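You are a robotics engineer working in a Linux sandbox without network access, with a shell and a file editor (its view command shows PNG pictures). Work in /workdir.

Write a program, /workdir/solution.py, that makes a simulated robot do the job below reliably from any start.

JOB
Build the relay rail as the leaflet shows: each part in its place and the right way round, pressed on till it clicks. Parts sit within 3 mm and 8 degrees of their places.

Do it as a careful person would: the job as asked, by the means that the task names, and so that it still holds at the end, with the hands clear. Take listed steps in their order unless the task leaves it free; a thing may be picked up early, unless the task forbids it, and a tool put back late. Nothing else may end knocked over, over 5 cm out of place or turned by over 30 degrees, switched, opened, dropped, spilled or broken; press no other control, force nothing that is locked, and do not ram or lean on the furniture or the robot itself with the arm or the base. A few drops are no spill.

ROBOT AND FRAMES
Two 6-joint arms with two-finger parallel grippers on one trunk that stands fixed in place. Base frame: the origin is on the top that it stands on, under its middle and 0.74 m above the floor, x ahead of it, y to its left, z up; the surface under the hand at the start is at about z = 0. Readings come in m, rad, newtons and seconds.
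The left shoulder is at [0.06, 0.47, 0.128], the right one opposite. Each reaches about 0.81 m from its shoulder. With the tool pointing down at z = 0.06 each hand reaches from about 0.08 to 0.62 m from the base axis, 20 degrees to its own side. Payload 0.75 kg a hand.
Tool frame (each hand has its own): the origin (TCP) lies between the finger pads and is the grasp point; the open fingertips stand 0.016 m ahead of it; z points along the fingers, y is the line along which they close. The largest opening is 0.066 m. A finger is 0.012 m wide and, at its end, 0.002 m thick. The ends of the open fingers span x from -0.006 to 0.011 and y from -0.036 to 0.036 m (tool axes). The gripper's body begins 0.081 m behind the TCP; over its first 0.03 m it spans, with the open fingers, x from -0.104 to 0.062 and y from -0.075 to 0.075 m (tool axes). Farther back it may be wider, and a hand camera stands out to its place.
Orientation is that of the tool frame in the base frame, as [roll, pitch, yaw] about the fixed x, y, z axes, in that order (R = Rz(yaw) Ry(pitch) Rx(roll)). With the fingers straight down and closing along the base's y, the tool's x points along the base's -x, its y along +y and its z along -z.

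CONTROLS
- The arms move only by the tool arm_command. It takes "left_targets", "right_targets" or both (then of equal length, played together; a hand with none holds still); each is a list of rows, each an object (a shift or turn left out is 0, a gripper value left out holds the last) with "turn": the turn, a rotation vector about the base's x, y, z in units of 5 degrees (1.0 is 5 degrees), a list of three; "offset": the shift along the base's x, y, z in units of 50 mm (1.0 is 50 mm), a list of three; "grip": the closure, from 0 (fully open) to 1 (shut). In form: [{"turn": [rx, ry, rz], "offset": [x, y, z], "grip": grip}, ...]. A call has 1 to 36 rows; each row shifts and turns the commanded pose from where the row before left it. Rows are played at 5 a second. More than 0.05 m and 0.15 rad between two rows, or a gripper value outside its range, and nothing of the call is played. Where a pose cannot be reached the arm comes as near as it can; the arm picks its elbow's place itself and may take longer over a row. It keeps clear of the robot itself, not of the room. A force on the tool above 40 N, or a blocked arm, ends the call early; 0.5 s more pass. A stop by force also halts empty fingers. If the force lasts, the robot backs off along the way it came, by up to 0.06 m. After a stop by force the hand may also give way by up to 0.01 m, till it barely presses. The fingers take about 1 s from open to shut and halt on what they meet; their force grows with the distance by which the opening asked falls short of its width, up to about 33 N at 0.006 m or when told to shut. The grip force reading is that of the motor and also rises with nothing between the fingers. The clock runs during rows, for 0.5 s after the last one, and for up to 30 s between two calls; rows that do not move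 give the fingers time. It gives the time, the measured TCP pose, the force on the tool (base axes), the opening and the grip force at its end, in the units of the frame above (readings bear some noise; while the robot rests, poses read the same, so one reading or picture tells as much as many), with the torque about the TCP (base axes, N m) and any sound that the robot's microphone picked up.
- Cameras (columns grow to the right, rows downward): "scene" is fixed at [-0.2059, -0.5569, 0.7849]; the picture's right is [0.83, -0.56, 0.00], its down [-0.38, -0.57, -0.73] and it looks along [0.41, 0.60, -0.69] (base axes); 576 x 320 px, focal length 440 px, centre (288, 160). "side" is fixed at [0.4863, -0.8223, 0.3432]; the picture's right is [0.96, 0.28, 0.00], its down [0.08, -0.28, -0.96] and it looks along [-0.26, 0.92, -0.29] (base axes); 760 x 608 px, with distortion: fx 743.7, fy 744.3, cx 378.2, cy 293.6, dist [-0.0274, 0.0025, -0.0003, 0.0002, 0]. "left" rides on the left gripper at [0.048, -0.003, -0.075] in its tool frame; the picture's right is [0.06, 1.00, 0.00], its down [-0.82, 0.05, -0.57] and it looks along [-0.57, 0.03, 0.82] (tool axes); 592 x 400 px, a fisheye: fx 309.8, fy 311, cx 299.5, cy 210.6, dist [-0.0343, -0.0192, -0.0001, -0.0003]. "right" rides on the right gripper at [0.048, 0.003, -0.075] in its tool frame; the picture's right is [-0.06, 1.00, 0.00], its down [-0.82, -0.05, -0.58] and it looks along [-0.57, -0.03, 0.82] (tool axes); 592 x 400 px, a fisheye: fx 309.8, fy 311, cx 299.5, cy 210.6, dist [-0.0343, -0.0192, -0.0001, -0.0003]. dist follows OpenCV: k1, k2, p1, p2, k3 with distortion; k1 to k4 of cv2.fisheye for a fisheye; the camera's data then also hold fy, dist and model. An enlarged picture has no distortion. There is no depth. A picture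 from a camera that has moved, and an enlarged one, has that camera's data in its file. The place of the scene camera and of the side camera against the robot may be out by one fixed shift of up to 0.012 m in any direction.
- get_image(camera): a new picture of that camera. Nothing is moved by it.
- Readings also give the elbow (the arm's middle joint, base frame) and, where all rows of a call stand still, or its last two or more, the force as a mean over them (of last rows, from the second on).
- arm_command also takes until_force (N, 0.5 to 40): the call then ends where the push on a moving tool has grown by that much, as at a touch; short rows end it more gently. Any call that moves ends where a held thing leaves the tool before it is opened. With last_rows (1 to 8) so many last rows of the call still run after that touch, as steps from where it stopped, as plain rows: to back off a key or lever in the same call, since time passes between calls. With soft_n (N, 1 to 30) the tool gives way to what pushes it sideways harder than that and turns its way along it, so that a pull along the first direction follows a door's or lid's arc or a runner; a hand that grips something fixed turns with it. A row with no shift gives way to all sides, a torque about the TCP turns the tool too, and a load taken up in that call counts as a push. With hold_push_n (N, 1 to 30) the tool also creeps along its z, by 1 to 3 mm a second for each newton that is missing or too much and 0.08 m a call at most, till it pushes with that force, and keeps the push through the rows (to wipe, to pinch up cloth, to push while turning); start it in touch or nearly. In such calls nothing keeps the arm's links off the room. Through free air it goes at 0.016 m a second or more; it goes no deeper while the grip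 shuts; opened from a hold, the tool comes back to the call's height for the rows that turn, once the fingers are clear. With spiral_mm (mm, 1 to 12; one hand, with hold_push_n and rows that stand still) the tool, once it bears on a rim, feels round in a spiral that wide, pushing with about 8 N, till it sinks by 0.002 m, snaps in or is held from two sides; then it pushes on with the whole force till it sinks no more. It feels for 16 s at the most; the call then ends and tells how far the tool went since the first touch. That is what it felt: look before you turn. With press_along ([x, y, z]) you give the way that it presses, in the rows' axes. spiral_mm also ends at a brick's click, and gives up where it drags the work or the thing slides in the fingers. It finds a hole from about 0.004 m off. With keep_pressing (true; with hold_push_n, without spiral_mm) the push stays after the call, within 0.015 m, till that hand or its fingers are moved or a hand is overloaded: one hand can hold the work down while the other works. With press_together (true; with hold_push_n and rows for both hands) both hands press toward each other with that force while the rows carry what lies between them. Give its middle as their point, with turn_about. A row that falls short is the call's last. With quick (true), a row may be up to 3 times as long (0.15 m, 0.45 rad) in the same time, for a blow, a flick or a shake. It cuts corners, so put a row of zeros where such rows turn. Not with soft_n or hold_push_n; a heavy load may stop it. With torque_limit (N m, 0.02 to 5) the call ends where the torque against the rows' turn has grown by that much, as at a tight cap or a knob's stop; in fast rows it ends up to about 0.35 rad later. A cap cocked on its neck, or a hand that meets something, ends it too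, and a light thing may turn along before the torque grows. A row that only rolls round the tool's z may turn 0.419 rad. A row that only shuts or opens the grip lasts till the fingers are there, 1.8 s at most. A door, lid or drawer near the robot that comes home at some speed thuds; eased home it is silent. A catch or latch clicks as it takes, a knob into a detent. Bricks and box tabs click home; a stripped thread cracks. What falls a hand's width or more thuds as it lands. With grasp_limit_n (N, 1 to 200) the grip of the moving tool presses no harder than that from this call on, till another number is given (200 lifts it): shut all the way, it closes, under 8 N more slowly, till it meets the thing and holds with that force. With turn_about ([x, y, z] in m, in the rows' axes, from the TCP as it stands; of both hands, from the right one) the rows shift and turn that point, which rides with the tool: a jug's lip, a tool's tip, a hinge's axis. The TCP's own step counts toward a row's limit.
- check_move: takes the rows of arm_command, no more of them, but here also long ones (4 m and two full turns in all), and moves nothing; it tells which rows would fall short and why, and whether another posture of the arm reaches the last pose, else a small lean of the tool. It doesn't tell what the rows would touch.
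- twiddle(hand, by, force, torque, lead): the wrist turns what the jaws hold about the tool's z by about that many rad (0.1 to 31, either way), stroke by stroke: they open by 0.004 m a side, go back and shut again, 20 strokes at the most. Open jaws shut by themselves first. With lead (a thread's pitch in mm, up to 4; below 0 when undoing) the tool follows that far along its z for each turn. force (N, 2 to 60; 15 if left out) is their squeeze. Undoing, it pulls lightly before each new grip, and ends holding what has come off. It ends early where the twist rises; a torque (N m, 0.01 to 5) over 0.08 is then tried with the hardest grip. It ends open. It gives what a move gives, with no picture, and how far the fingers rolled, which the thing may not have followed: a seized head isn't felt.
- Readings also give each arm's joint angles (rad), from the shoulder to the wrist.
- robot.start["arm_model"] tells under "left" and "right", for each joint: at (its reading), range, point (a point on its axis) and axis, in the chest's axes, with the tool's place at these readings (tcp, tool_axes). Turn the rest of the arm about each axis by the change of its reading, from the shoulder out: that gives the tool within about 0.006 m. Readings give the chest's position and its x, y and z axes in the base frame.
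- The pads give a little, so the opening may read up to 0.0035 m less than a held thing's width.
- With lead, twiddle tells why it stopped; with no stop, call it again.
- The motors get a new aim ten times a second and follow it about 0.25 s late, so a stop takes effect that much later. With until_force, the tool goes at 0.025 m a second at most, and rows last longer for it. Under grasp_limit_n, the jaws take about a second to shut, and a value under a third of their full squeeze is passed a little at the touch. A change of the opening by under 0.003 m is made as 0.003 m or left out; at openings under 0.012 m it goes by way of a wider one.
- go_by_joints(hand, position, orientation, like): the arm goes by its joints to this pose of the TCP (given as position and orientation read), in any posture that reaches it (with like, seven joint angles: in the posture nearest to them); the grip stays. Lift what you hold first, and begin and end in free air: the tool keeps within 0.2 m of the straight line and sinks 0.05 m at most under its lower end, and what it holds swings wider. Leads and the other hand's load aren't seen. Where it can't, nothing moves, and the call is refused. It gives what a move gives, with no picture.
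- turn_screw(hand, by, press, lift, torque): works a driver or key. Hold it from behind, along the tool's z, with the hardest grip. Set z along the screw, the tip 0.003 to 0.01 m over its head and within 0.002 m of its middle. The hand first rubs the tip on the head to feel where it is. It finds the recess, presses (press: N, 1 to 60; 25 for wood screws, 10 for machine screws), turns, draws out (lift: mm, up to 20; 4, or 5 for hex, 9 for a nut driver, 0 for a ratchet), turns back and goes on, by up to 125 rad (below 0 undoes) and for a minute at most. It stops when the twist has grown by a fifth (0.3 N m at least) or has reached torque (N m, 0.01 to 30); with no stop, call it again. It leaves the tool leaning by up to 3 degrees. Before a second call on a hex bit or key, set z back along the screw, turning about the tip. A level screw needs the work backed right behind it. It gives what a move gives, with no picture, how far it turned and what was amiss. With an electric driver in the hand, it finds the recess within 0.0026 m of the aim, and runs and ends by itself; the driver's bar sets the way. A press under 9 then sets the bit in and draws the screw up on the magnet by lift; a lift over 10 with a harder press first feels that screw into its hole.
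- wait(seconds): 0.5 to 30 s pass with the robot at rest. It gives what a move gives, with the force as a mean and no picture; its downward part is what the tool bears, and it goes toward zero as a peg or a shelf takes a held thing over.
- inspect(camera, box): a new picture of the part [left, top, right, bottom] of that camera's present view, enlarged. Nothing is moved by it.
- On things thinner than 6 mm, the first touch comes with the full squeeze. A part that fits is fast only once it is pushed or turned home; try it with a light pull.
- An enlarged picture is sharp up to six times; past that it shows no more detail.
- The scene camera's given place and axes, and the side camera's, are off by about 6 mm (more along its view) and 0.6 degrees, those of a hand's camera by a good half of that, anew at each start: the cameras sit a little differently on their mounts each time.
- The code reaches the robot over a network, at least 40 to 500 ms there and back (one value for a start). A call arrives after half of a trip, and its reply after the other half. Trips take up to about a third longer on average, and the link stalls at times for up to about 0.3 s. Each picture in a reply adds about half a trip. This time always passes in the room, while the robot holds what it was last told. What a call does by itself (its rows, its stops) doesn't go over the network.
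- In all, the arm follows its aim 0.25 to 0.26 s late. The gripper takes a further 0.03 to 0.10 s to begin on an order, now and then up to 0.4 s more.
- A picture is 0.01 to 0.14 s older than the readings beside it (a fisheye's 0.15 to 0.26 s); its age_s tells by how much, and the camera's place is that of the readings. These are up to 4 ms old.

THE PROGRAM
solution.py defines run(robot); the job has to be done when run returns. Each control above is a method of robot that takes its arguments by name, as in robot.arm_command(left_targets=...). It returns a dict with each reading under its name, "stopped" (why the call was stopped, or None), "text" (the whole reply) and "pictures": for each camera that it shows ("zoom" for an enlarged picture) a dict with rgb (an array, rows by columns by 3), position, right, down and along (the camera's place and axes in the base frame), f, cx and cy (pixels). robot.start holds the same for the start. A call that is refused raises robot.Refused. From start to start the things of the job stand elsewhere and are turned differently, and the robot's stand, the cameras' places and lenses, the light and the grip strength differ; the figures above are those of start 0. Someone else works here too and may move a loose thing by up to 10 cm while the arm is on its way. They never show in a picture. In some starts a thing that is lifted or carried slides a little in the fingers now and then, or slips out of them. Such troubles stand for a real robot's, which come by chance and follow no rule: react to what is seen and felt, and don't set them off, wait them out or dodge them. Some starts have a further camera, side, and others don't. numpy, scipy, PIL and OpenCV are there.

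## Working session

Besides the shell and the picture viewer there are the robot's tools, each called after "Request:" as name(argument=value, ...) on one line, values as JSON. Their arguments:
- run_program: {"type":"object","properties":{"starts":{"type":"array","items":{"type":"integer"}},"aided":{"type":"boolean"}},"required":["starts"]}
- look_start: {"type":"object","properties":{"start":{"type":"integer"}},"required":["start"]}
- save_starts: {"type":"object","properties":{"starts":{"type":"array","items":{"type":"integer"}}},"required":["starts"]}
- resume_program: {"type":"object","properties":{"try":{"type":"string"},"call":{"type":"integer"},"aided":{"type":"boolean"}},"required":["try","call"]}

Start 0 reads:
time_s: 0.0
left_position: [0.3116, 0.1651, 0.2392]
left_orientation: [3.131, -0.009, 3.14]
left_ft_force: [0.4, 0.3, -0.6]
left_wrist_torque: [-0.03, -0.02, 0.0]
left_opening: 0.066
left_grip_force: 0.1
left_joint angles: [0.881, 0.133, 0.0, 1.365, 0.002, 1.656, 0.878]
left_elbow: [0.1229, 0.394, 0.4168]
right_position: [0.3423, -0.0827, 0.2107]
right_orientation: [-3.13, -0.01, -3.136]
right_ft_force: [1.4, 0.0, 1.0]
right_wrist_torque: [0.01, 0.0, 0.02]
right_opening: 0.066
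right_grip_force: 0.1
right_joint angles: [0.941, 0.454, 0.0, 0.986, 0.002, 1.719, 0.934]
right_elbow: [0.169, -0.3199, 0.371]
chest position: [0.0, 0.0, 0.1279]
chest axes: [[1.0, 0.0, 0.0], [0.0, 1.0, 0.0], [0.0, 0.0, 1.0]]
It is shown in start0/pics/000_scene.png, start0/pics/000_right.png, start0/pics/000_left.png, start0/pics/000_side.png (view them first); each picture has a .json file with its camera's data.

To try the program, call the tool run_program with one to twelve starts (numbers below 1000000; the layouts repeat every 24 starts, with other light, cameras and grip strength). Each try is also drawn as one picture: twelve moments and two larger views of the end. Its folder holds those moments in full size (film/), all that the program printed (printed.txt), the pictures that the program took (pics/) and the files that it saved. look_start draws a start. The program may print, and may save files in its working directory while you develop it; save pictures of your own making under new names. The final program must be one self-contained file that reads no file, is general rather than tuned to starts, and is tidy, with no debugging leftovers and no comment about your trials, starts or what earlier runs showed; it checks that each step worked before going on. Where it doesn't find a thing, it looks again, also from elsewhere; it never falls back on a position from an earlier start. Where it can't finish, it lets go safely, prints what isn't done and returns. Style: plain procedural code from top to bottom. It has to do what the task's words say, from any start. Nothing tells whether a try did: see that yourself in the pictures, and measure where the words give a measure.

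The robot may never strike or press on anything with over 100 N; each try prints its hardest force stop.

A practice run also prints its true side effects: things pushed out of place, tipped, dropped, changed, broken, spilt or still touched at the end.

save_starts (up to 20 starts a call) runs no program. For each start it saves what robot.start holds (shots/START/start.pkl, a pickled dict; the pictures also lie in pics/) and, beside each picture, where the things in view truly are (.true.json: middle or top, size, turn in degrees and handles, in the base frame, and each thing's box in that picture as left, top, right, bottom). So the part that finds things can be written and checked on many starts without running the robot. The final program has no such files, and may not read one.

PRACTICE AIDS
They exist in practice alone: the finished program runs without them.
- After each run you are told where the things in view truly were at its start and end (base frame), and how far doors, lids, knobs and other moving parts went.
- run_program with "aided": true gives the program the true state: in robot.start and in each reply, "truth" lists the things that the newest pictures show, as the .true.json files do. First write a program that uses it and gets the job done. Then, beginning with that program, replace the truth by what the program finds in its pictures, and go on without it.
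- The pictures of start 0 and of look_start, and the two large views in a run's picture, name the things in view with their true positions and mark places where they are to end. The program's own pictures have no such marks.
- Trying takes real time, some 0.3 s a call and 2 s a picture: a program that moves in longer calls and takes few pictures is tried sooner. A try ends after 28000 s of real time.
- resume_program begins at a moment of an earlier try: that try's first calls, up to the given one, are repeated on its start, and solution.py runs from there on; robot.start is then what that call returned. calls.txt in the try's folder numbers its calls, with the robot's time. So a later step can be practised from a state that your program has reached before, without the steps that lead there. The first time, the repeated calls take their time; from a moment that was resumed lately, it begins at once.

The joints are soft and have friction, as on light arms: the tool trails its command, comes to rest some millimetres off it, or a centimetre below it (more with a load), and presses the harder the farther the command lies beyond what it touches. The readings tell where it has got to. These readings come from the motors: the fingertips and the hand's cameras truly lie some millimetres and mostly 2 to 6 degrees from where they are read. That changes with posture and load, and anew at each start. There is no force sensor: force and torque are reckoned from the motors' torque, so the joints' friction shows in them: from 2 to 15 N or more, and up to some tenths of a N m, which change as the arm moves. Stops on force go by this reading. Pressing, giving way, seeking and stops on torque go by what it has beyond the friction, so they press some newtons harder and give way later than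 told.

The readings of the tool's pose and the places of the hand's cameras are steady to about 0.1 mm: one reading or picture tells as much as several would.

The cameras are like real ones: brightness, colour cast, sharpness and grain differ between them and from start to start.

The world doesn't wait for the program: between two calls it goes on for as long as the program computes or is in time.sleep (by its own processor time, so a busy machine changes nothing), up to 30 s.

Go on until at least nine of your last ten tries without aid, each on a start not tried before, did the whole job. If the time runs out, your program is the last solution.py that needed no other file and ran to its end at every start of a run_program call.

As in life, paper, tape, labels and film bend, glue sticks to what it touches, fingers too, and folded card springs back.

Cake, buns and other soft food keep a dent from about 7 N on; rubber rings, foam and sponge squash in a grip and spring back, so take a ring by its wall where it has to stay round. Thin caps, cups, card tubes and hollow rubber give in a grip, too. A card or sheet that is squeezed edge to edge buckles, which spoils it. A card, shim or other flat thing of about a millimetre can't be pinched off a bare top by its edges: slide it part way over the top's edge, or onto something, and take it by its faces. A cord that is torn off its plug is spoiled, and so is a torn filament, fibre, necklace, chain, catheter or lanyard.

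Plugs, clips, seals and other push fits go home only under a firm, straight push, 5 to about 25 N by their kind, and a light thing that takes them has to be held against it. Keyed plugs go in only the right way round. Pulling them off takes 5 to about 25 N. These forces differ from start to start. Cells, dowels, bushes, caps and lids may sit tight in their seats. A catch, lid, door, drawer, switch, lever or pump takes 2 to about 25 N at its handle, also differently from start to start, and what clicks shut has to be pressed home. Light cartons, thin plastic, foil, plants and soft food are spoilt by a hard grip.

```bash
cd /workdir; ls -laR . | head -50; for f in start0/pics/*.json; do echo $f; cat $f; echo; done; nproc; free -g
```

```text
.:
total 16
drwxr-xr-x  4 agent agent 4096 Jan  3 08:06 .
drwxr-xr-x 22 root  root  4096 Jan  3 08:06 ..
drwxr-xr-x  2 agent agent 4096 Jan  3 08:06 pics
drwxr-xr-x  3 agent agent 4096 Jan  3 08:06 start0

./pics:
total 8
drwxr-xr-x 2 agent agent 4096 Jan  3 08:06 .
drwxr-xr-x 4 agent agent 4096 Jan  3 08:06 ..

./start0:
total 12
drwxr-xr-x 3 agent agent 4096 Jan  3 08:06 .
drwxr-xr-x 4 agent agent 4096 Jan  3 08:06 ..
drwxr-xr-x 2 agent agent 4096 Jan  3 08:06 pics

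./start0/pics:
total 1660
drwxr-xr-x 2 agent agent   4096 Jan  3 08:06 .
drwxr-xr-x 3 agent agent   4096 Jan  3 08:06 ..
-rw-r--r-- 1 agent agent    276 Jan  1  1970 000_left.json
-rw-r--r-- 1 agent agent 315428 Jan  1  1970 000_left.png
-rw-r--r-- 1 agent agent    280 Jan  1  1970 000_right.json
-rw-r--r-- 1 agent agent 348279 Jan  1  1970 000_right.png
-rw-r--r-- 1 agent agent    200 Jan  1  1970 000_scene.json
-rw-r--r-- 1 agent agent 316507 Jan  1  1970 000_scene.png
-rw-r--r-- 1 agent agent    275 Jan  1  1970 000_side.json
-rw-r--r-- 1 agent agent 680801 Jan  1  1970 000_side.png
start0/pics/000_left.json
{"position": [0.2646, 0.1621, 0.3134], "right": [-0.0575, 0.9983, 0.0116], "down": [0.8217, 0.0407, 0.5685], "along": [0.567, 0.0422, -0.8226], "f": 309.8, "cx": 299.5, "cy": 210.6, "fy": 311.0, "dist": [-0.0343, -0.0192, -0.0001, -0.0003], "model": "fisheye", "age_s": 0.202}
start0/pics/000_right.json
{"position": [0.2952, -0.0782, 0.2872], "right": [0.0534, 0.9984, -0.0126], "down": [0.8224, -0.0369, 0.5677], "along": [0.5663, -0.0407, -0.8232], "f": 309.8, "cx": 299.5, "cy": 210.6, "fy": 311.0, "dist": [-0.0343, -0.0192, -0.0001, -0.0003], "model": "fisheye", "age_s": 0.199}
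start0/pics/000_scene.json
{"position": [-0.2059, -0.5569, 0.7849], "right": [0.8303, -0.5574, 0.0], "down": [-0.3828, -0.5702, -0.7269], "along": [0.4051, 0.6035, -0.6868], "f": 439.6, "cx": 288.0, "cy": 160.0, "age_s": 0.091}
start0/pics/000_side.json
{"position": [0.4863, -0.8223, 0.3432], "right": [0.961, 0.2767, 0.0], "down": [0.081, -0.2813, -0.9562], "along": [-0.2646, 0.9189, -0.2927], "f": 743.7, "cx": 378.2, "cy": 293.6, "fy": 744.3, "dist": [-0.0274, 0.0025, -0.0003, 0.0002, 0], "model": "radial", "age_s": 0.099}
2
               total        used        free      shared  buff/cache   available
Mem:               3           0           3           0           0           3
Swap:              0           0           0
```

View /workdir/start0/pics/000_scene.png

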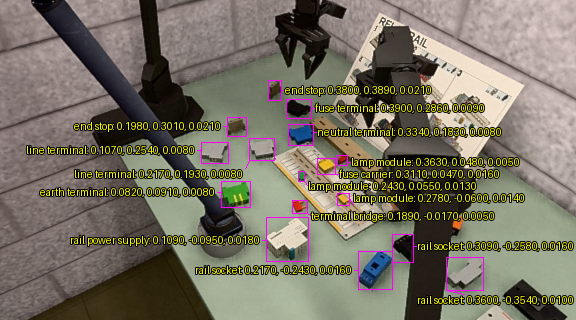

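View /workdir/start0/pics/000_right.png

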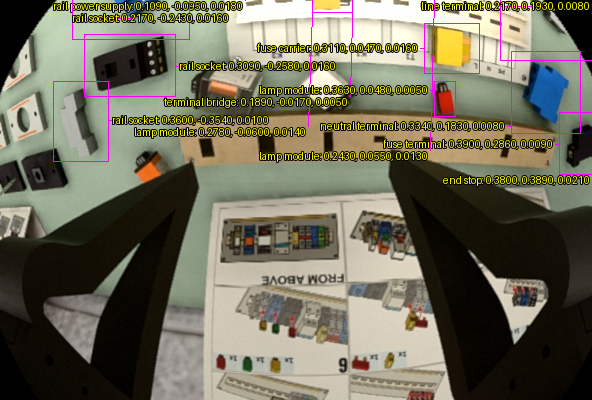

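View /workdir/start0/pics/000_left.png

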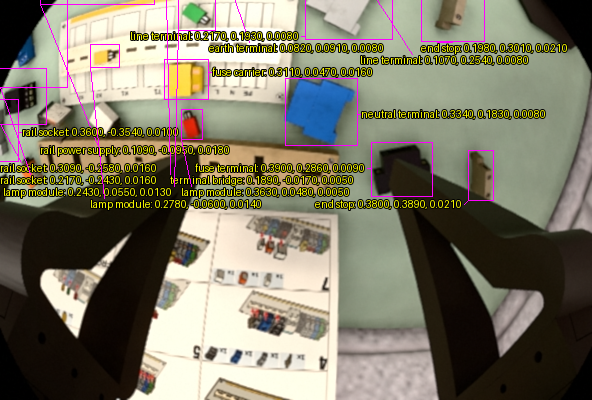

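View /workdir/start0/pics/000_side.png

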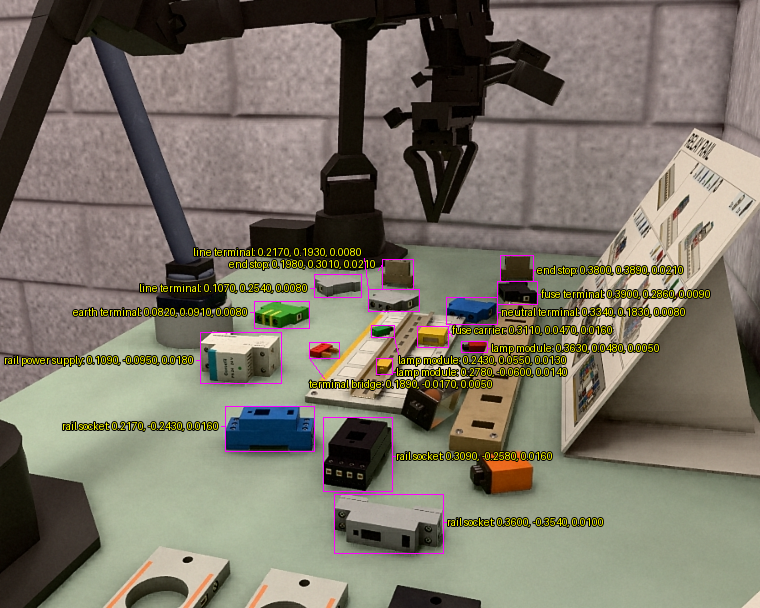

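Request:
save_starts(starts=[0,1,2,3,4,5,6,7,8,9,10,11])

```text
shots/0: start.pkl, pics/000_scene.true.json, pics/000_right.true.json, pics/000_left.true.json, pics/000_side.true.json
shots/1: start.pkl, pics/000_scene.true.json, pics/000_right.true.json, pics/000_left.true.json, pics/000_side.true.json
shots/2: start.pkl, pics/000_scene.true.json, pics/000_right.true.json, pics/000_left.true.json, pics/000_side.true.json
shots/3: start.pkl, pics/000_scene.true.json, pics/000_right.true.json, pics/000_left.true.json, pics/000_side.true.json
shots/4: start.pkl, pics/000_scene.true.json, pics/000_right.true.json, pics/000_left.true.json, pics/000_side.true.json
shots/5: start.pkl, pics/000_scene.true.json, pics/000_right.true.json, pics/000_left.true.json, pics/000_side.true.json
shots/6: start.pkl, pics/000_scene.true.json, pics/000_right.true.json, pics/000_left.true.json, pics/000_side.true.json
shots/7: start.pkl, pics/000_scene.true.json, pics/000_right.true.json, pics/000_left.true.json, pics/000_side.true.json
shots/8: start.pkl, pics/000_scene.true.json, pics/000_right.true.json, pics/000_left.true.json, pics/000_side.true.json
shots/9: start.pkl, pics/000_scene.true.json, pics/000_right.true.json, pics/000_left.true.json, pics/000_side.true.json
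shots/10: start.pkl, pics/000_scene.true.json, pics/000_right.true.json, pics/000_left.true.json, pics/000_side.true.json
shots/11: start.pkl, pics/000_scene.true.json, pics/000_right.true.json, pics/000_left.true.json, pics/000_side.true.json
```

Request:
look_start(start=1)

```text
time_s: 0.0
left_position: [0.3384, 0.2446, 0.2114]
left_orientation: [3.131, -0.014, 3.14]
left_ft_force: [-0.2, 0.2, -0.2]
left_wrist_torque: [-0.02, -0.04, 0.01]
left_opening: 0.0659
left_grip_force: 0.0
left_joint angles: [0.681, 0.009, 0.0, 1.616, 0.0, 1.534, 0.679]
left_elbow: [0.1081, 0.431, 0.4269]
right_position: [0.2871, -0.0298, 0.2106]
right_orientation: [-3.126, -0.009, -3.138]
right_ft_force: [-0.5, -0.4, -1.1]
right_wrist_torque: [0.04, 0.0, -0.03]
right_opening: 0.0659
right_grip_force: 0.0
right_joint angles: [1.094, 0.534, 0.0, 0.855, 0.002, 1.77, 1.091]
right_elbow: [0.1529, -0.2889, 0.3561]
chest position: [0.0001, 0.0001, 0.128]
chest axes: [[1.0, 0.0, 0.0], [0.0, 1.0, 0.0], [0.0, 0.0, 1.0]]
pictures: runs/002_start1/pics/000_scene.png, runs/002_start1/pics/000_right.png, runs/002_start1/pics/000_left.png, runs/002_start1/pics/000_side.png
```

```bash
cd /workdir; ls shots/0 shots/0/pics; cat shots/0/pics/000_scene.true.json; echo; cat shots/0/pics/000_side.true.json; python3 -c "
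import pickle
s=pickle.load(open('shots/0/start.pkl','rb'))
for k,v in s.items():
    if k=='pictures':
        for c,p in v.items(): print(c,{a:(b if a!='rgb' else b.shape) for a,b in p.items()})
    else: print(k,repr(v))
"; python3 -V; pip list 2>/dev/null
```

```text
shots/0:
pics
start.pkl

shots/0/pics:
000_left.json
000_left.png
000_left.true.json
000_right.json
000_right.png
000_right.true.json
000_scene.json
000_scene.png
000_scene.true.json
000_side.json
000_side.png
000_side.true.json
{"time_s": 0.0, "things": [{"name": "end stop", "centre": [0.198, 0.301, 0.021], "size": [0.01, 0.052, 0.042], "yaw": -95.0, "tilt": 0, "foot_top_z": [0.0, 0.042], "box": [227, 117, 246, 136]}, {"name": "earth terminal", "centre": [0.082, 0.091, 0.008], "size": [0.016, 0.06, 0.056], "yaw": -105.0, "tilt": 90, "foot_top_z": [0.0, 0.016], "box": [221, 181, 250, 207]}, {"name": "neutral terminal", "centre": [0.334, 0.183, 0.008], "size": [0.016, 0.06, 0.056], "yaw": -103.0, "tilt": 90, "foot_top_z": [0.0, 0.016], "box": [288, 124, 313, 145]}, {"name": "line terminal", "centre": [0.217, 0.193, 0.008], "size": [0.016, 0.06, 0.056], "yaw": -110.0, "tilt": 90, "foot_top_z": [0.0, 0.016], "box": [249, 138, 274, 160]}, {"name": "line terminal", "centre": [0.107, 0.254, 0.008], "size": [0.016, 0.06, 0.056], "yaw": 138.0, "tilt": 90, "foot_top_z": [0.0, 0.016], "box": [201, 142, 228, 163]}, {"name": "fuse terminal", "centre": [0.39, 0.286, 0.009], "size": [0.018, 0.066, 0.046], "yaw": -159.0, "tilt": 90, "foot_top_z": [0.0, 0.018], "box": [286, 99, 311, 118]}, {"name": "rail power supply", "centre": [0.109, -0.095, 0.018], "size": [0.036, 0.084, 0.06], "yaw": -85.0, "tilt": 90, "foot_top_z": [0.0, 0.036], "box": [266, 217, 308, 261]}, {"name": "rail socket", "centre": [0.309, -0.258, 0.016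], "size": [0.038, 0.08, 0.032], "yaw": 179.0, "tilt": 0, "foot_top_z": [0.0, 0.032], "box": [392, 234, 413, 262]}, {"name": "rail socket", "centre": [0.217, -0.243, 0.016], "size": [0.028, 0.08, 0.032], "yaw": 105.0, "tilt": 0, "foot_top_z": [0.0, 0.032], "box": [358, 251, 392, 289]}, {"name": "rail socket", "centre": [0.36, -0.354, 0.01], "size": [0.02, 0.08, 0.032], "yaw": -90.0, "tilt": 90, "foot_top_z": [0.0, 0.02], "box": [446, 257, 483, 290]}, {"name": "end stop", "centre": [0.38, 0.389, 0.021], "size": [0.01, 0.052, 0.042], "yaw": -69.0, "tilt": 0, "foot_top_z": [0.0, 0.042], "box": [268, 80, 281, 100]}, {"name": "terminal bridge", "centre": [0.189, -0.017, 0.005], "size": [0.03, 0.009, 0.028], "yaw": -104.0, "tilt": 90, "foot_top_z": [0.0, 0.009], "box": [292, 200, 307, 213]}, {"name": "fuse carrier", "centre": [0.311, 0.047, 0.016], "size": [0.016, 0.034, 0.036], "yaw": 91.0, "tilt": 90, "foot_top_z": [0.008, 0.024], "box": [317, 158, 335, 174]}, {"name": "lamp module", "centre": [0.363, 0.048, 0.005], "size": [0.015, 0.01, 0.03], "yaw": 107.0, "tilt": 90, "foot_top_z": [0.0, 0.01], "box": [337, 155, 347, 165]}, {"name": "lamp module", "centre": [0.243, 0.055, 0.013], "size": [0.015, 0.01, 0.03], "yaw": -36.0, "tilt": 90, "foot_top_z": [0.008, 0.018], "box": [298, 171, 304, 181]}, {"name": "lamp module", "centre": [0.278, -0.06, 0.014], "size": [0.015, 0.01, 0.03], "yaw": 1.0, "tilt": 90, "foot_top_z": [0.009, 0.019], "box": [337, 193, 349, 205]}]}
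{"time_s": 0.0, "things": [{"name": "end stop", "centre": [0.198, 0.301, 0.021], "size": [0.01, 0.052, 0.042], "yaw": -95.0, "tilt": 0, "foot_top_z": [0.0, 0.042], "box": [382, 259, 413, 289]}, {"name": "earth terminal", "centre": [0.082, 0.091, 0.008], "size": [0.016, 0.06, 0.056], "yaw": -105.0, "tilt": 90, "foot_top_z": [0.0, 0.016], "box": [254, 301, 309, 328]}, {"name": "neutral terminal", "centre": [0.334, 0.183, 0.008], "size": [0.016, 0.06, 0.056], "yaw": -103.0, "tilt": 90, "foot_top_z": [0.0, 0.016], "box": [446, 297, 497, 324]}, {"name": "line terminal", "centre": [0.217, 0.193, 0.008], "size": [0.016, 0.06, 0.056], "yaw": -110.0, "tilt": 90, "foot_top_z": [0.0, 0.016], "box": [368, 289, 419, 311]}, {"name": "line terminal", "centre": [0.107, 0.254, 0.008], "size": [0.016, 0.06, 0.056], "yaw": 138.0, "tilt": 90, "foot_top_z": [0.0, 0.016], "box": [314, 274, 361, 297]}, {"name": "fuse terminal", "centre": [0.39, 0.286, 0.009], "size": [0.018, 0.066, 0.046], "yaw": -159.0, "tilt": 90, "foot_top_z": [0.0, 0.018], "box": [497, 281, 537, 304]}, {"name": "rail power supply", "centre": [0.109, -0.095, 0.018], "size": [0.036, 0.084, 0.06], "yaw": -85.0, "tilt": 90, "foot_top_z": [0.0, 0.036], "box": [200, 332, 281, 383]}, {"name": "rail socket", "centre": [0.309, -0.258, 0.016], "size": [0.038, 0.08, 0.032], "yaw": 179.0, "tilt": 0, "foot_top_z": [0.0, 0.032], "box": [323, 417, 392, 491]}, {"name": "rail socket", "centre": [0.217, -0.243, 0.016], "size": [0.028, 0.08, 0.032], "yaw": 105.0, "tilt": 0, "foot_top_z": [0.0, 0.032], "box": [225, 406, 314, 451]}, {"name": "rail socket", "centre": [0.36, -0.354, 0.01], "size": [0.02, 0.08, 0.032], "yaw": -90.0, "tilt": 90, "foot_top_z": [0.0, 0.02], "box": [334, 494, 443, 553]}, {"name": "end stop", "centre": [0.38, 0.389, 0.021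], "size": [0.01, 0.052, 0.042], "yaw": -69.0, "tilt": 0, "foot_top_z": [0.0, 0.042], "box": [500, 255, 533, 281]}, {"name": "terminal bridge", "centre": [0.189, -0.017, 0.005], "size": [0.03, 0.009, 0.028], "yaw": -104.0, "tilt": 90, "foot_top_z": [0.0, 0.009], "box": [309, 342, 339, 358]}, {"name": "fuse carrier", "centre": [0.311, 0.047, 0.016], "size": [0.016, 0.034, 0.036], "yaw": 91.0, "tilt": 90, "foot_top_z": [0.008, 0.024], "box": [417, 326, 448, 347]}, {"name": "lamp module", "centre": [0.363, 0.048, 0.005], "size": [0.015, 0.01, 0.03], "yaw": 107.0, "tilt": 90, "foot_top_z": [0.0, 0.01], "box": [461, 341, 487, 352]}, {"name": "lamp module", "centre": [0.243, 0.055, 0.013], "size": [0.015, 0.01, 0.03], "yaw": -36.0, "tilt": 90, "foot_top_z": [0.008, 0.018], "box": [371, 325, 394, 337]}, {"name": "lamp module", "centre": [0.278, -0.06, 0.014], "size": [0.015, 0.01, 0.03], "yaw": 1.0, "tilt": 90, "foot_top_z": [0.009, 0.019], "box": [376, 358, 392, 374]}]}stopped None
text 'time_s: 0.0\nleft_position: [0.3116, 0.1651, 0.2392]\nleft_orientation: [3.131, -0.009, 3.14]\nleft_ft_force: [0.4, 0.3, -0.6]\nleft_wrist_torque: [-0.03, -0.02, 0.0]\nleft_opening: 0.066\nleft_grip_force: 0.1\nleft_joint angles: [0.881, 0.133, 0.0, 1.365, 0.002, 1.656, 0.878]\nleft_elbow: [0.1229, 0.394, 0.4168]\nright_position: [0.3423, -0.0827, 0.2107]\nright_orientation: [-3.13, -0.01, -3.136]\nright_ft_force: [1.4, 0.0, 1.0]\nright_wrist_torque: [0.01, 0.0, 0.02]\nright_opening: 0.066\nright_grip_force: 0.1\nright_joint angles: [0.941, 0.454, 0.0, 0.986, 0.002, 1.719, 0.934]\nright_elbow: [0.169, -0.3199, 0.371]\nchest position: [0.0, 0.0, 0.1279]\nchest axes: [[1.0, 0.0, 0.0], [0.0, 1.0, 0.0], [0.0, 0.0, 1.0]]'
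time_s 0.0
left_position [0.3116, 0.1651, 0.2392]
left_orientation [3.131, -0.009, 3.14]
left_ft_force [0.4, 0.3, -0.6]
left_wrist_torque [-0.03, -0.02, 0.0]
left_opening 0.066
left_grip_force 0.1
left_joint angles [0.881, 0.133, 0.0, 1.365, 0.002, 1.656, 0.878]
left_elbow [0.1229, 0.394, 0.4168]
right_position [0.3423, -0.0827, 0.2107]
right_orientation [-3.13, -0.01, -3.136]
right_ft_force [1.4, 0.0, 1.0]
right_wrist_torque [0.01, 0.0, 0.02]
right_opening 0.066
right_grip_force 0.1
right_joint angles [0.941, 0.454, 0.0, 0.986, 0.002, 1.719, 0.934]
right_elbow [0.169, -0.3199, 0.371]
chest position [0.0, 0.0, 0.1279]
chest axes [[1.0, 0.0, 0.0], [0.0, 1.0, 0.0], [0.0, 0.0, 1.0]]
scene {'position': array([-0.2059, -0.5569,  0.7849]), 'right': array([ 0.8303, -0.5574,  0.    ]), 'down': array([-0.3828, -0.5702, -0.7269]), 'along': array([ 0.4051,  0.6035, -0.6868]), 'f': 439.6, 'cx': 288.0, 'cy': 160.0, 'age_s': 0.091, 'rgb': (320, 576, 3)}
right {'position': array([ 0.2952, -0.0782,  0.2872]), 'right': array([ 0.0534,  0.9984, -0.0126]), 'down': array([ 0.8224, -0.0369,  0.5677]), 'along': array([ 0.5663, -0.0407, -0.8232]), 'f': 309.8, 'cx': 299.5, 'cy': 210.6, 'fy': 311.0, 'dist': array([-0.0343, -0.0192, -0.0001, -0.0003]), 'model': 'fisheye', 'age_s': 0.199, 'rgb': (400, 592, 3)}
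left {'position': array([0.2646, 0.1621, 0.3134]), 'right': array([-0.0575,  0.9983,  0.0116]), 'down': array([0.8217, 0.0407, 0.5685]), 'along': array([ 0.567 ,  0.0422, -0.8226]), 'f': 309.8, 'cx': 299.5, 'cy': 210.6, 'fy': 311.0, 'dist': array([-0.0343, -0.0192, -0.0001, -0.0003]), 'model': 'fisheye', 'age_s': 0.202, 'rgb': (400, 592, 3)}
side {'position': array([ 0.4863, -0.8223,  0.3432]), 'right': array([0.961 , 0.2767, 0.    ]), 'down': array([ 0.081 , -0.2813, -0.9562]), 'along': array([-0.2646,  0.9189, -0.2927]), 'f': 743.7, 'cx': 378.2, 'cy': 293.6, 'fy': 744.3, 'dist': array([-0.0274,  0.0025, -0.0003,  0.0002,  0.    ]), 'model': 'radial', 'age_s': 0.099, 'rgb': (608, 760, 3)}
arm_model {'left': {'at': [0.88052, 0.13352, 0.0, 1.36572, 0.0014, 1.65684, 0.8772], 'range': [[-3.05433, 3.05433], [-1.81514, 1.22173], [0.0, 0.0], [0.03491, 3.10669], [-3.05433, 3.05433], [-1.8326, 2.19911], [-3.05433, 3.05433]], 'point': [[0.06, 0.47, -0.048], [0.06, 0.47, 0.0], [0.06, 0.47, 0.0], [0.123, 0.3937, 0.2894], [0.25, 0.2399, 0.3038], [0.3135, 0.163, 0.3109], [0.3125, 0.1641, 0.2062]], 'axis': [[0.0, 0.0, -1.0], [0.7711, 0.6367, 0.0], [0.0, 0.0, 0.0], [0.7711, 0.6367, 0.0], [-0.6351, 0.7691, -0.0716], [0.7711, 0.6367, -0.0013], [0.0102, -0.0103, 0.9999]], 'slides': [False, False, False, False, False, False, False], 'tcp': [0.3116, 0.165, 0.1112], 'tool_axes': [[-1.0, 0.0026, 0.0095], [0.0027, 0.9999, 0.0103], [-0.0094, 0.0103, -0.9999]]}, 'right': {'at': [0.94038, 0.45448, 0.0, 0.98576, 0.0014, 1.71845, 0.9341], 'range': [[-3.05433, 3.05433], [-1.81514, 1.22173], [0.0, 0.0], [0.03491, 3.10669], [-3.05433, 3.05433], [-1.8326, 2.19911], [-3.05433, 3.05433]], 'point': [[0.06, -0.47, -0.048], [0.06, -0.47, 0.0], [0.06, -0.47, 0.0], [0.1692, -0.3204, 0.2434], [0.2861, -0.1602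, 0.2695], [0.3445, -0.0801, 0.2825], [0.3434, -0.0815, 0.1778]], 'axis': [[0.0, 0.0, 1.0], [-0.8078, 0.5895, 0.0], [0.0, 0.0, 0.0], [-0.8078, 0.5895, 0.0], [0.5845, 0.8009, 0.1302], [-0.8079, 0.5894, 0.0014], [-0.0112, -0.0129, -0.9999]], 'slides': [False, False, False, False, False, False, False], 'tcp': [0.3424, -0.0827, 0.0828], 'tool_axes': [[-0.9999, -0.0056, 0.0105], [-0.0058, 0.9999, -0.0129], [-0.0104, -0.0129, -0.9999]]}}
Python 3.13.15
```

View /workdir/runs/002_start1/pics/000_scene.png

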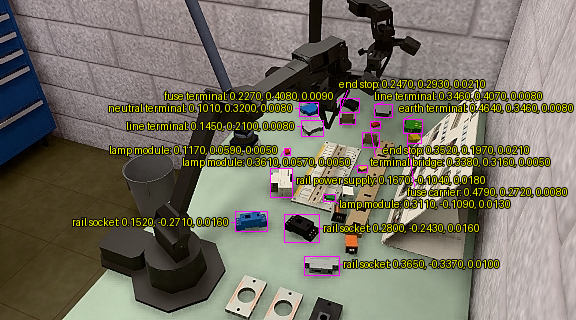

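View /workdir/runs/002_start1/pics/000_side.png

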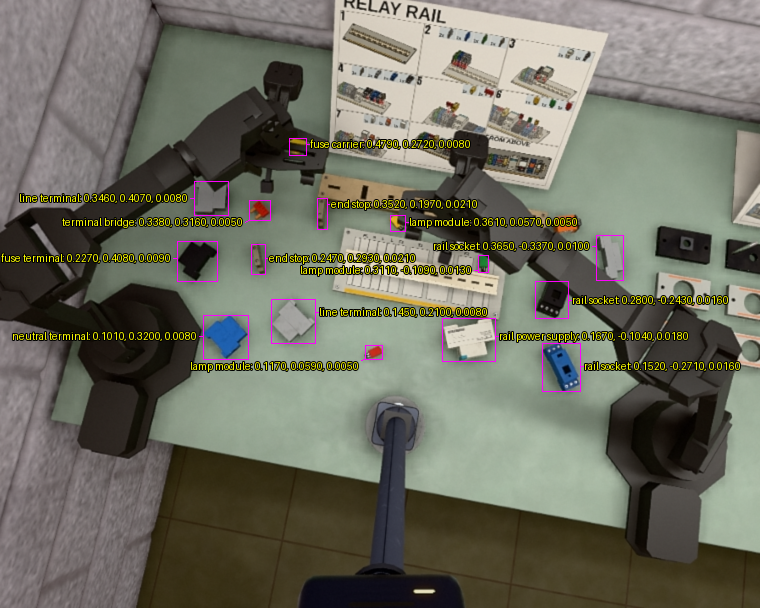

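```bash
cd /workdir; python3 -c "
import numpy, scipy, cv2, PIL
print(numpy.__version__, scipy.__version__, cv2.__version__, PIL.__version__)
"; python3 -c "import torch" ; python3 -c "import matplotlib"; python3 -c "import sklearn"; python3 -c "import numba"; python3 -c "import mujoco"; which gcc g++ cc clang; lscpu | head -30; df -h . /tmp
mkdir -p tmp; python3 - <<'E'
import pickle, numpy as np, cv2
from PIL import Image
ims=[];ims2=[]
for i in range(12):
    s=pickle.load(open(f'shots/{i}/start.pkl','rb'))
    ims.append(s['pictures']['scene']['rgb'])
    print(i,{c:(p['rgb'].shape,np.round(p['position'],2).tolist(),p['f']) for c,p in s['pictures'].items()})
    print('   ',s['left_position'],s['right_position'],s['arm_model']['left']['point'][1],s['arm_model']['right']['point'][1],s['chest position'])
E
```

```text
2.3.5 1.16.1 4.12.0 12.3.0
Filesystem      Size  Used Avail Use% Mounted on
/dev/vda        252G  1.4G   80G   2% /
/dev/vda        252G  1.4G   80G   2% /
0 {'scene': ((320, 576, 3), [-0.21, -0.56, 0.78], 439.6), 'right': ((400, 592, 3), [0.3, -0.08, 0.29], 309.8), 'left': ((400, 592, 3), [0.26, 0.16, 0.31], 309.8), 'side': ((608, 760, 3), [0.49, -0.82, 0.34], 743.7)}
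    [0.3116, 0.1651, 0.2392] [0.3423, -0.0827, 0.2107] [0.06, 0.47, 0.0] [0.06, -0.47, 0.0] [0.0, 0.0, 0.1279]
1 {'scene': ((320, 576, 3), [0.55, -0.98, 0.84], 439.6), 'right': ((400, 592, 3), [0.24, -0.02, 0.29], 309.8), 'left': ((400, 592, 3), [0.29, 0.24, 0.29], 309.8), 'side': ((608, 760, 3), [0.01, 0.03, 1.07], 597.7)}
    [0.3384, 0.2446, 0.2114] [0.2871, -0.0298, 0.2106] [0.06, 0.47, 0.0] [0.06, -0.47, 0.0] [0.0001, 0.0001, 0.128]
2 {'scene': ((320, 576, 3), [-0.26, -0.43, 0.84], 345.3), 'right': ((400, 592, 3), [0.3, -0.02, 0.29], 309.8), 'left': ((400, 592, 3), [0.25, 0.19, 0.35], 309.8), 'side': ((608, 760, 3), [0.42, -1.11, 0.61], 812.3)}
    [0.2934, 0.1973, 0.2791] [0.352, -0.0271, 0.2096] [0.06, 0.47, 0.0] [0.06, -0.47, 0.0] [0.0001, -0.0001, 0.128]
3 {'scene': ((320, 576, 3), [-0.17, -0.64, 1.21], 439.6), 'right': ((400, 592, 3), [0.24, -0.0, 0.29], 309.8), 'left': ((400, 592, 3), [0.35, 0.37, 0.32], 309.8), 'side': ((608, 760, 3), [0.48, -0.84, 0.4], 718.8)}
    [0.3965, 0.3712, 0.2452] [0.2889, -0.0064, 0.2101] [0.06, 0.47, 0.0] [0.06, -0.47, 0.0] [-0.0, -0.0001, 0.1279]
4 {'scene': ((320, 576, 3), [-0.31, -0.92, 0.84], 439.6), 'right': ((400, 592, 3), [0.3, -0.07, 0.29], 309.8), 'left': ((400, 592, 3), [0.33, 0.17, 0.29], 309.8), 'side': ((608, 760, 3), [0.01, -0.06, 1.06], 692.3)}
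    [0.3773, 0.177, 0.2113] [0.3433, -0.078, 0.2103] [0.06, 0.47, 0.0] [0.06, -0.47, 0.0] [0.0001, 0.0, 0.1281]
5 {'scene': ((320, 576, 3), [-0.22, -0.84, 1.08], 439.6), 'right': ((400, 592, 3), [0.35, -0.47, 0.28], 309.8), 'left': ((400, 592, 3), [0.31, 0.41, 0.31], 309.8), 'side': ((608, 760, 3), [-0.43, -0.61, 0.56], 576.1)}
    [0.354, 0.4126, 0.2368] [0.3948, -0.4697, 0.2029] [0.06, 0.47, 0.0] [0.06, -0.47, 0.0] [-0.0, 0.0001, 0.1281]
6 {'scene': ((320, 576, 3), [-0.43, -0.85, 0.91], 439.6), 'right': ((400, 592, 3), [0.3, -0.08, 0.29], 309.8), 'left': ((400, 592, 3), [0.26, 0.28, 0.38], 309.8), 'side': ((608, 760, 3), [0.53, -0.87, 0.44], 697.7)}
    [0.3113, 0.28, 0.3022] [0.3433, -0.0802, 0.2103] [0.06, 0.47, 0.0] [0.06, -0.47, 0.0] [0.0001, 0.0002, 0.1279]
7 {'scene': ((320, 576, 3), [-0.38, -0.6, 0.71], 439.6), 'right': ((400, 592, 3), [0.33, -0.17, 0.29], 309.8), 'left': ((400, 592, 3), [0.29, 0.11, 0.29], 309.8), 'side': ((608, 760, 3), [0.52, -0.83, 0.43], 728.1)}
    [0.3334, 0.1123, 0.211] [0.3768, -0.1783, 0.2121] [0.06, 0.47, 0.0] [0.06, -0.47, 0.0] [0.0, 0.0, 0.1278]
8 {'scene': ((320, 576, 3), [-0.67, -0.78, 0.8], 439.6), 'right': ((400, 592, 3), [0.35, -0.47, 0.28], 309.8), 'left': ((400, 592, 3), [0.29, 0.45, 0.33], 309.8), 'side': ((608, 760, 3), [0.19, -0.9, 0.5], 777.6)}
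    [0.333, 0.4544, 0.2602] [0.3951, -0.4687, 0.2027] [0.06, 0.47, 0.0] [0.06, -0.47, 0.0] [-0.0003, -0.0001, 0.1279]
9 {'scene': ((320, 576, 3), [-0.15, -0.67, 1.22], 439.6), 'right': ((400, 592, 3), [0.35, -0.47, 0.28], 309.8), 'left': ((400, 592, 3), [0.25, 0.3, 0.4], 309.8), 'side': ((608, 760, 3), [-0.63, -0.85, 0.64], 781.3)}
    [0.2921, 0.3, 0.3304] [0.395, -0.469, 0.2029] [0.06, 0.47, 0.0] [0.06, -0.47, 0.0] [-0.0001, 0.0002, 0.128]
10 {'scene': ((320, 576, 3), [-0.23, -0.76, 1.14], 439.6), 'right': ((400, 592, 3), [0.29, -0.1, 0.31], 309.8), 'left': ((400, 592, 3), [0.33, 0.18, 0.29], 309.8), 'side': ((608, 760, 3), [-0.41, -0.7, 0.4], 790.4)}
    [0.3743, 0.1835, 0.2116] [0.3369, -0.1032, 0.2351] [0.06, 0.47, 0.0] [0.06, -0.47, 0.0] [0.0001, -0.0001, 0.128]
11 {'scene': ((320, 576, 3), [-0.37, -0.71, 1.55], 439.6), 'right': ((400, 592, 3), [0.23, -0.06, 0.35], 309.8), 'left': ((400, 592, 3), [0.3, 0.28, 0.29], 309.8), 'side': ((608, 760, 3), [0.5, -1.17, 0.36], 812.3)}
    [0.3434, 0.2789, 0.2122] [0.281, -0.0666, 0.2692] [0.06, 0.47, 0.0] [0.06, -0.47, 0.0] [-0.0001, -0.0, 0.128]Traceback (most recent call last):
  File "<string>", line 1, in <module>
    import torch
ModuleNotFoundError: No module named 'torch'
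Traceback (most recent call last):
  File "<string>", line 1, in <module>
    import matplotlib
ModuleNotFoundError: No module named 'matplotlib'
Traceback (most recent call last):
  File "<string>", line 1, in <module>
    import sklearn
ModuleNotFoundError: No module named 'sklearn'
Traceback (most recent call last):
  File "<string>", line 1, in <module>
    import numba
ModuleNotFoundError: No module named 'numba'
which: no gcc in (/usr/local/sbin:/usr/local/bin:/usr/sbin:/usr/bin:/sbin:/bin)
which: no g++ in (/usr/local/sbin:/usr/local/bin:/usr/sbin:/usr/bin:/sbin:/bin)
which: no cc in (/usr/local/sbin:/usr/local/bin:/usr/sbin:/usr/bin:/sbin:/bin)
which: no clang in (/usr/local/sbin:/usr/local/bin:/usr/sbin:/usr/bin:/sbin:/bin)
bash: lscpu: command not found
```

Request:
save_starts(starts=[12,13,14,15,16,17,18,19,20,21,22,23])

```text
shots/12: start.pkl, pics/000_scene.true.json, pics/000_right.true.json, pics/000_left.true.json, pics/000_side.true.json
shots/13: start.pkl, pics/000_scene.true.json, pics/000_right.true.json, pics/000_left.true.json, pics/000_side.true.json
shots/14: start.pkl, pics/000_scene.true.json, pics/000_right.true.json, pics/000_left.true.json, pics/000_side.true.json
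shots/15: start.pkl, pics/000_scene.true.json, pics/000_right.true.json, pics/000_left.true.json, pics/000_side.true.json
shots/16: start.pkl, pics/000_scene.true.json, pics/000_right.true.json, pics/000_left.true.json, pics/000_side.true.json
shots/17: start.pkl, pics/000_scene.true.json, pics/000_right.true.json, pics/000_left.true.json, pics/000_side.true.json
shots/18: start.pkl, pics/000_scene.true.json, pics/000_right.true.json, pics/000_left.true.json, pics/000_side.true.json
shots/19: start.pkl, pics/000_scene.true.json, pics/000_right.true.json, pics/000_left.true.json, pics/000_side.true.json
shots/20: start.pkl, pics/000_scene.true.json, pics/000_right.true.json, pics/000_left.true.json, pics/000_side.true.json
shots/21: start.pkl, pics/000_scene.true.json, pics/000_right.true.json, pics/000_left.true.json, pics/000_side.true.json
shots/22: start.pkl, pics/000_scene.true.json, pics/000_right.true.json, pics/000_left.true.json, pics/000_side.true.json
shots/23: start.pkl, pics/000_scene.true.json, pics/000_right.true.json, pics/000_left.true.json, pics/000_side.true.json
```

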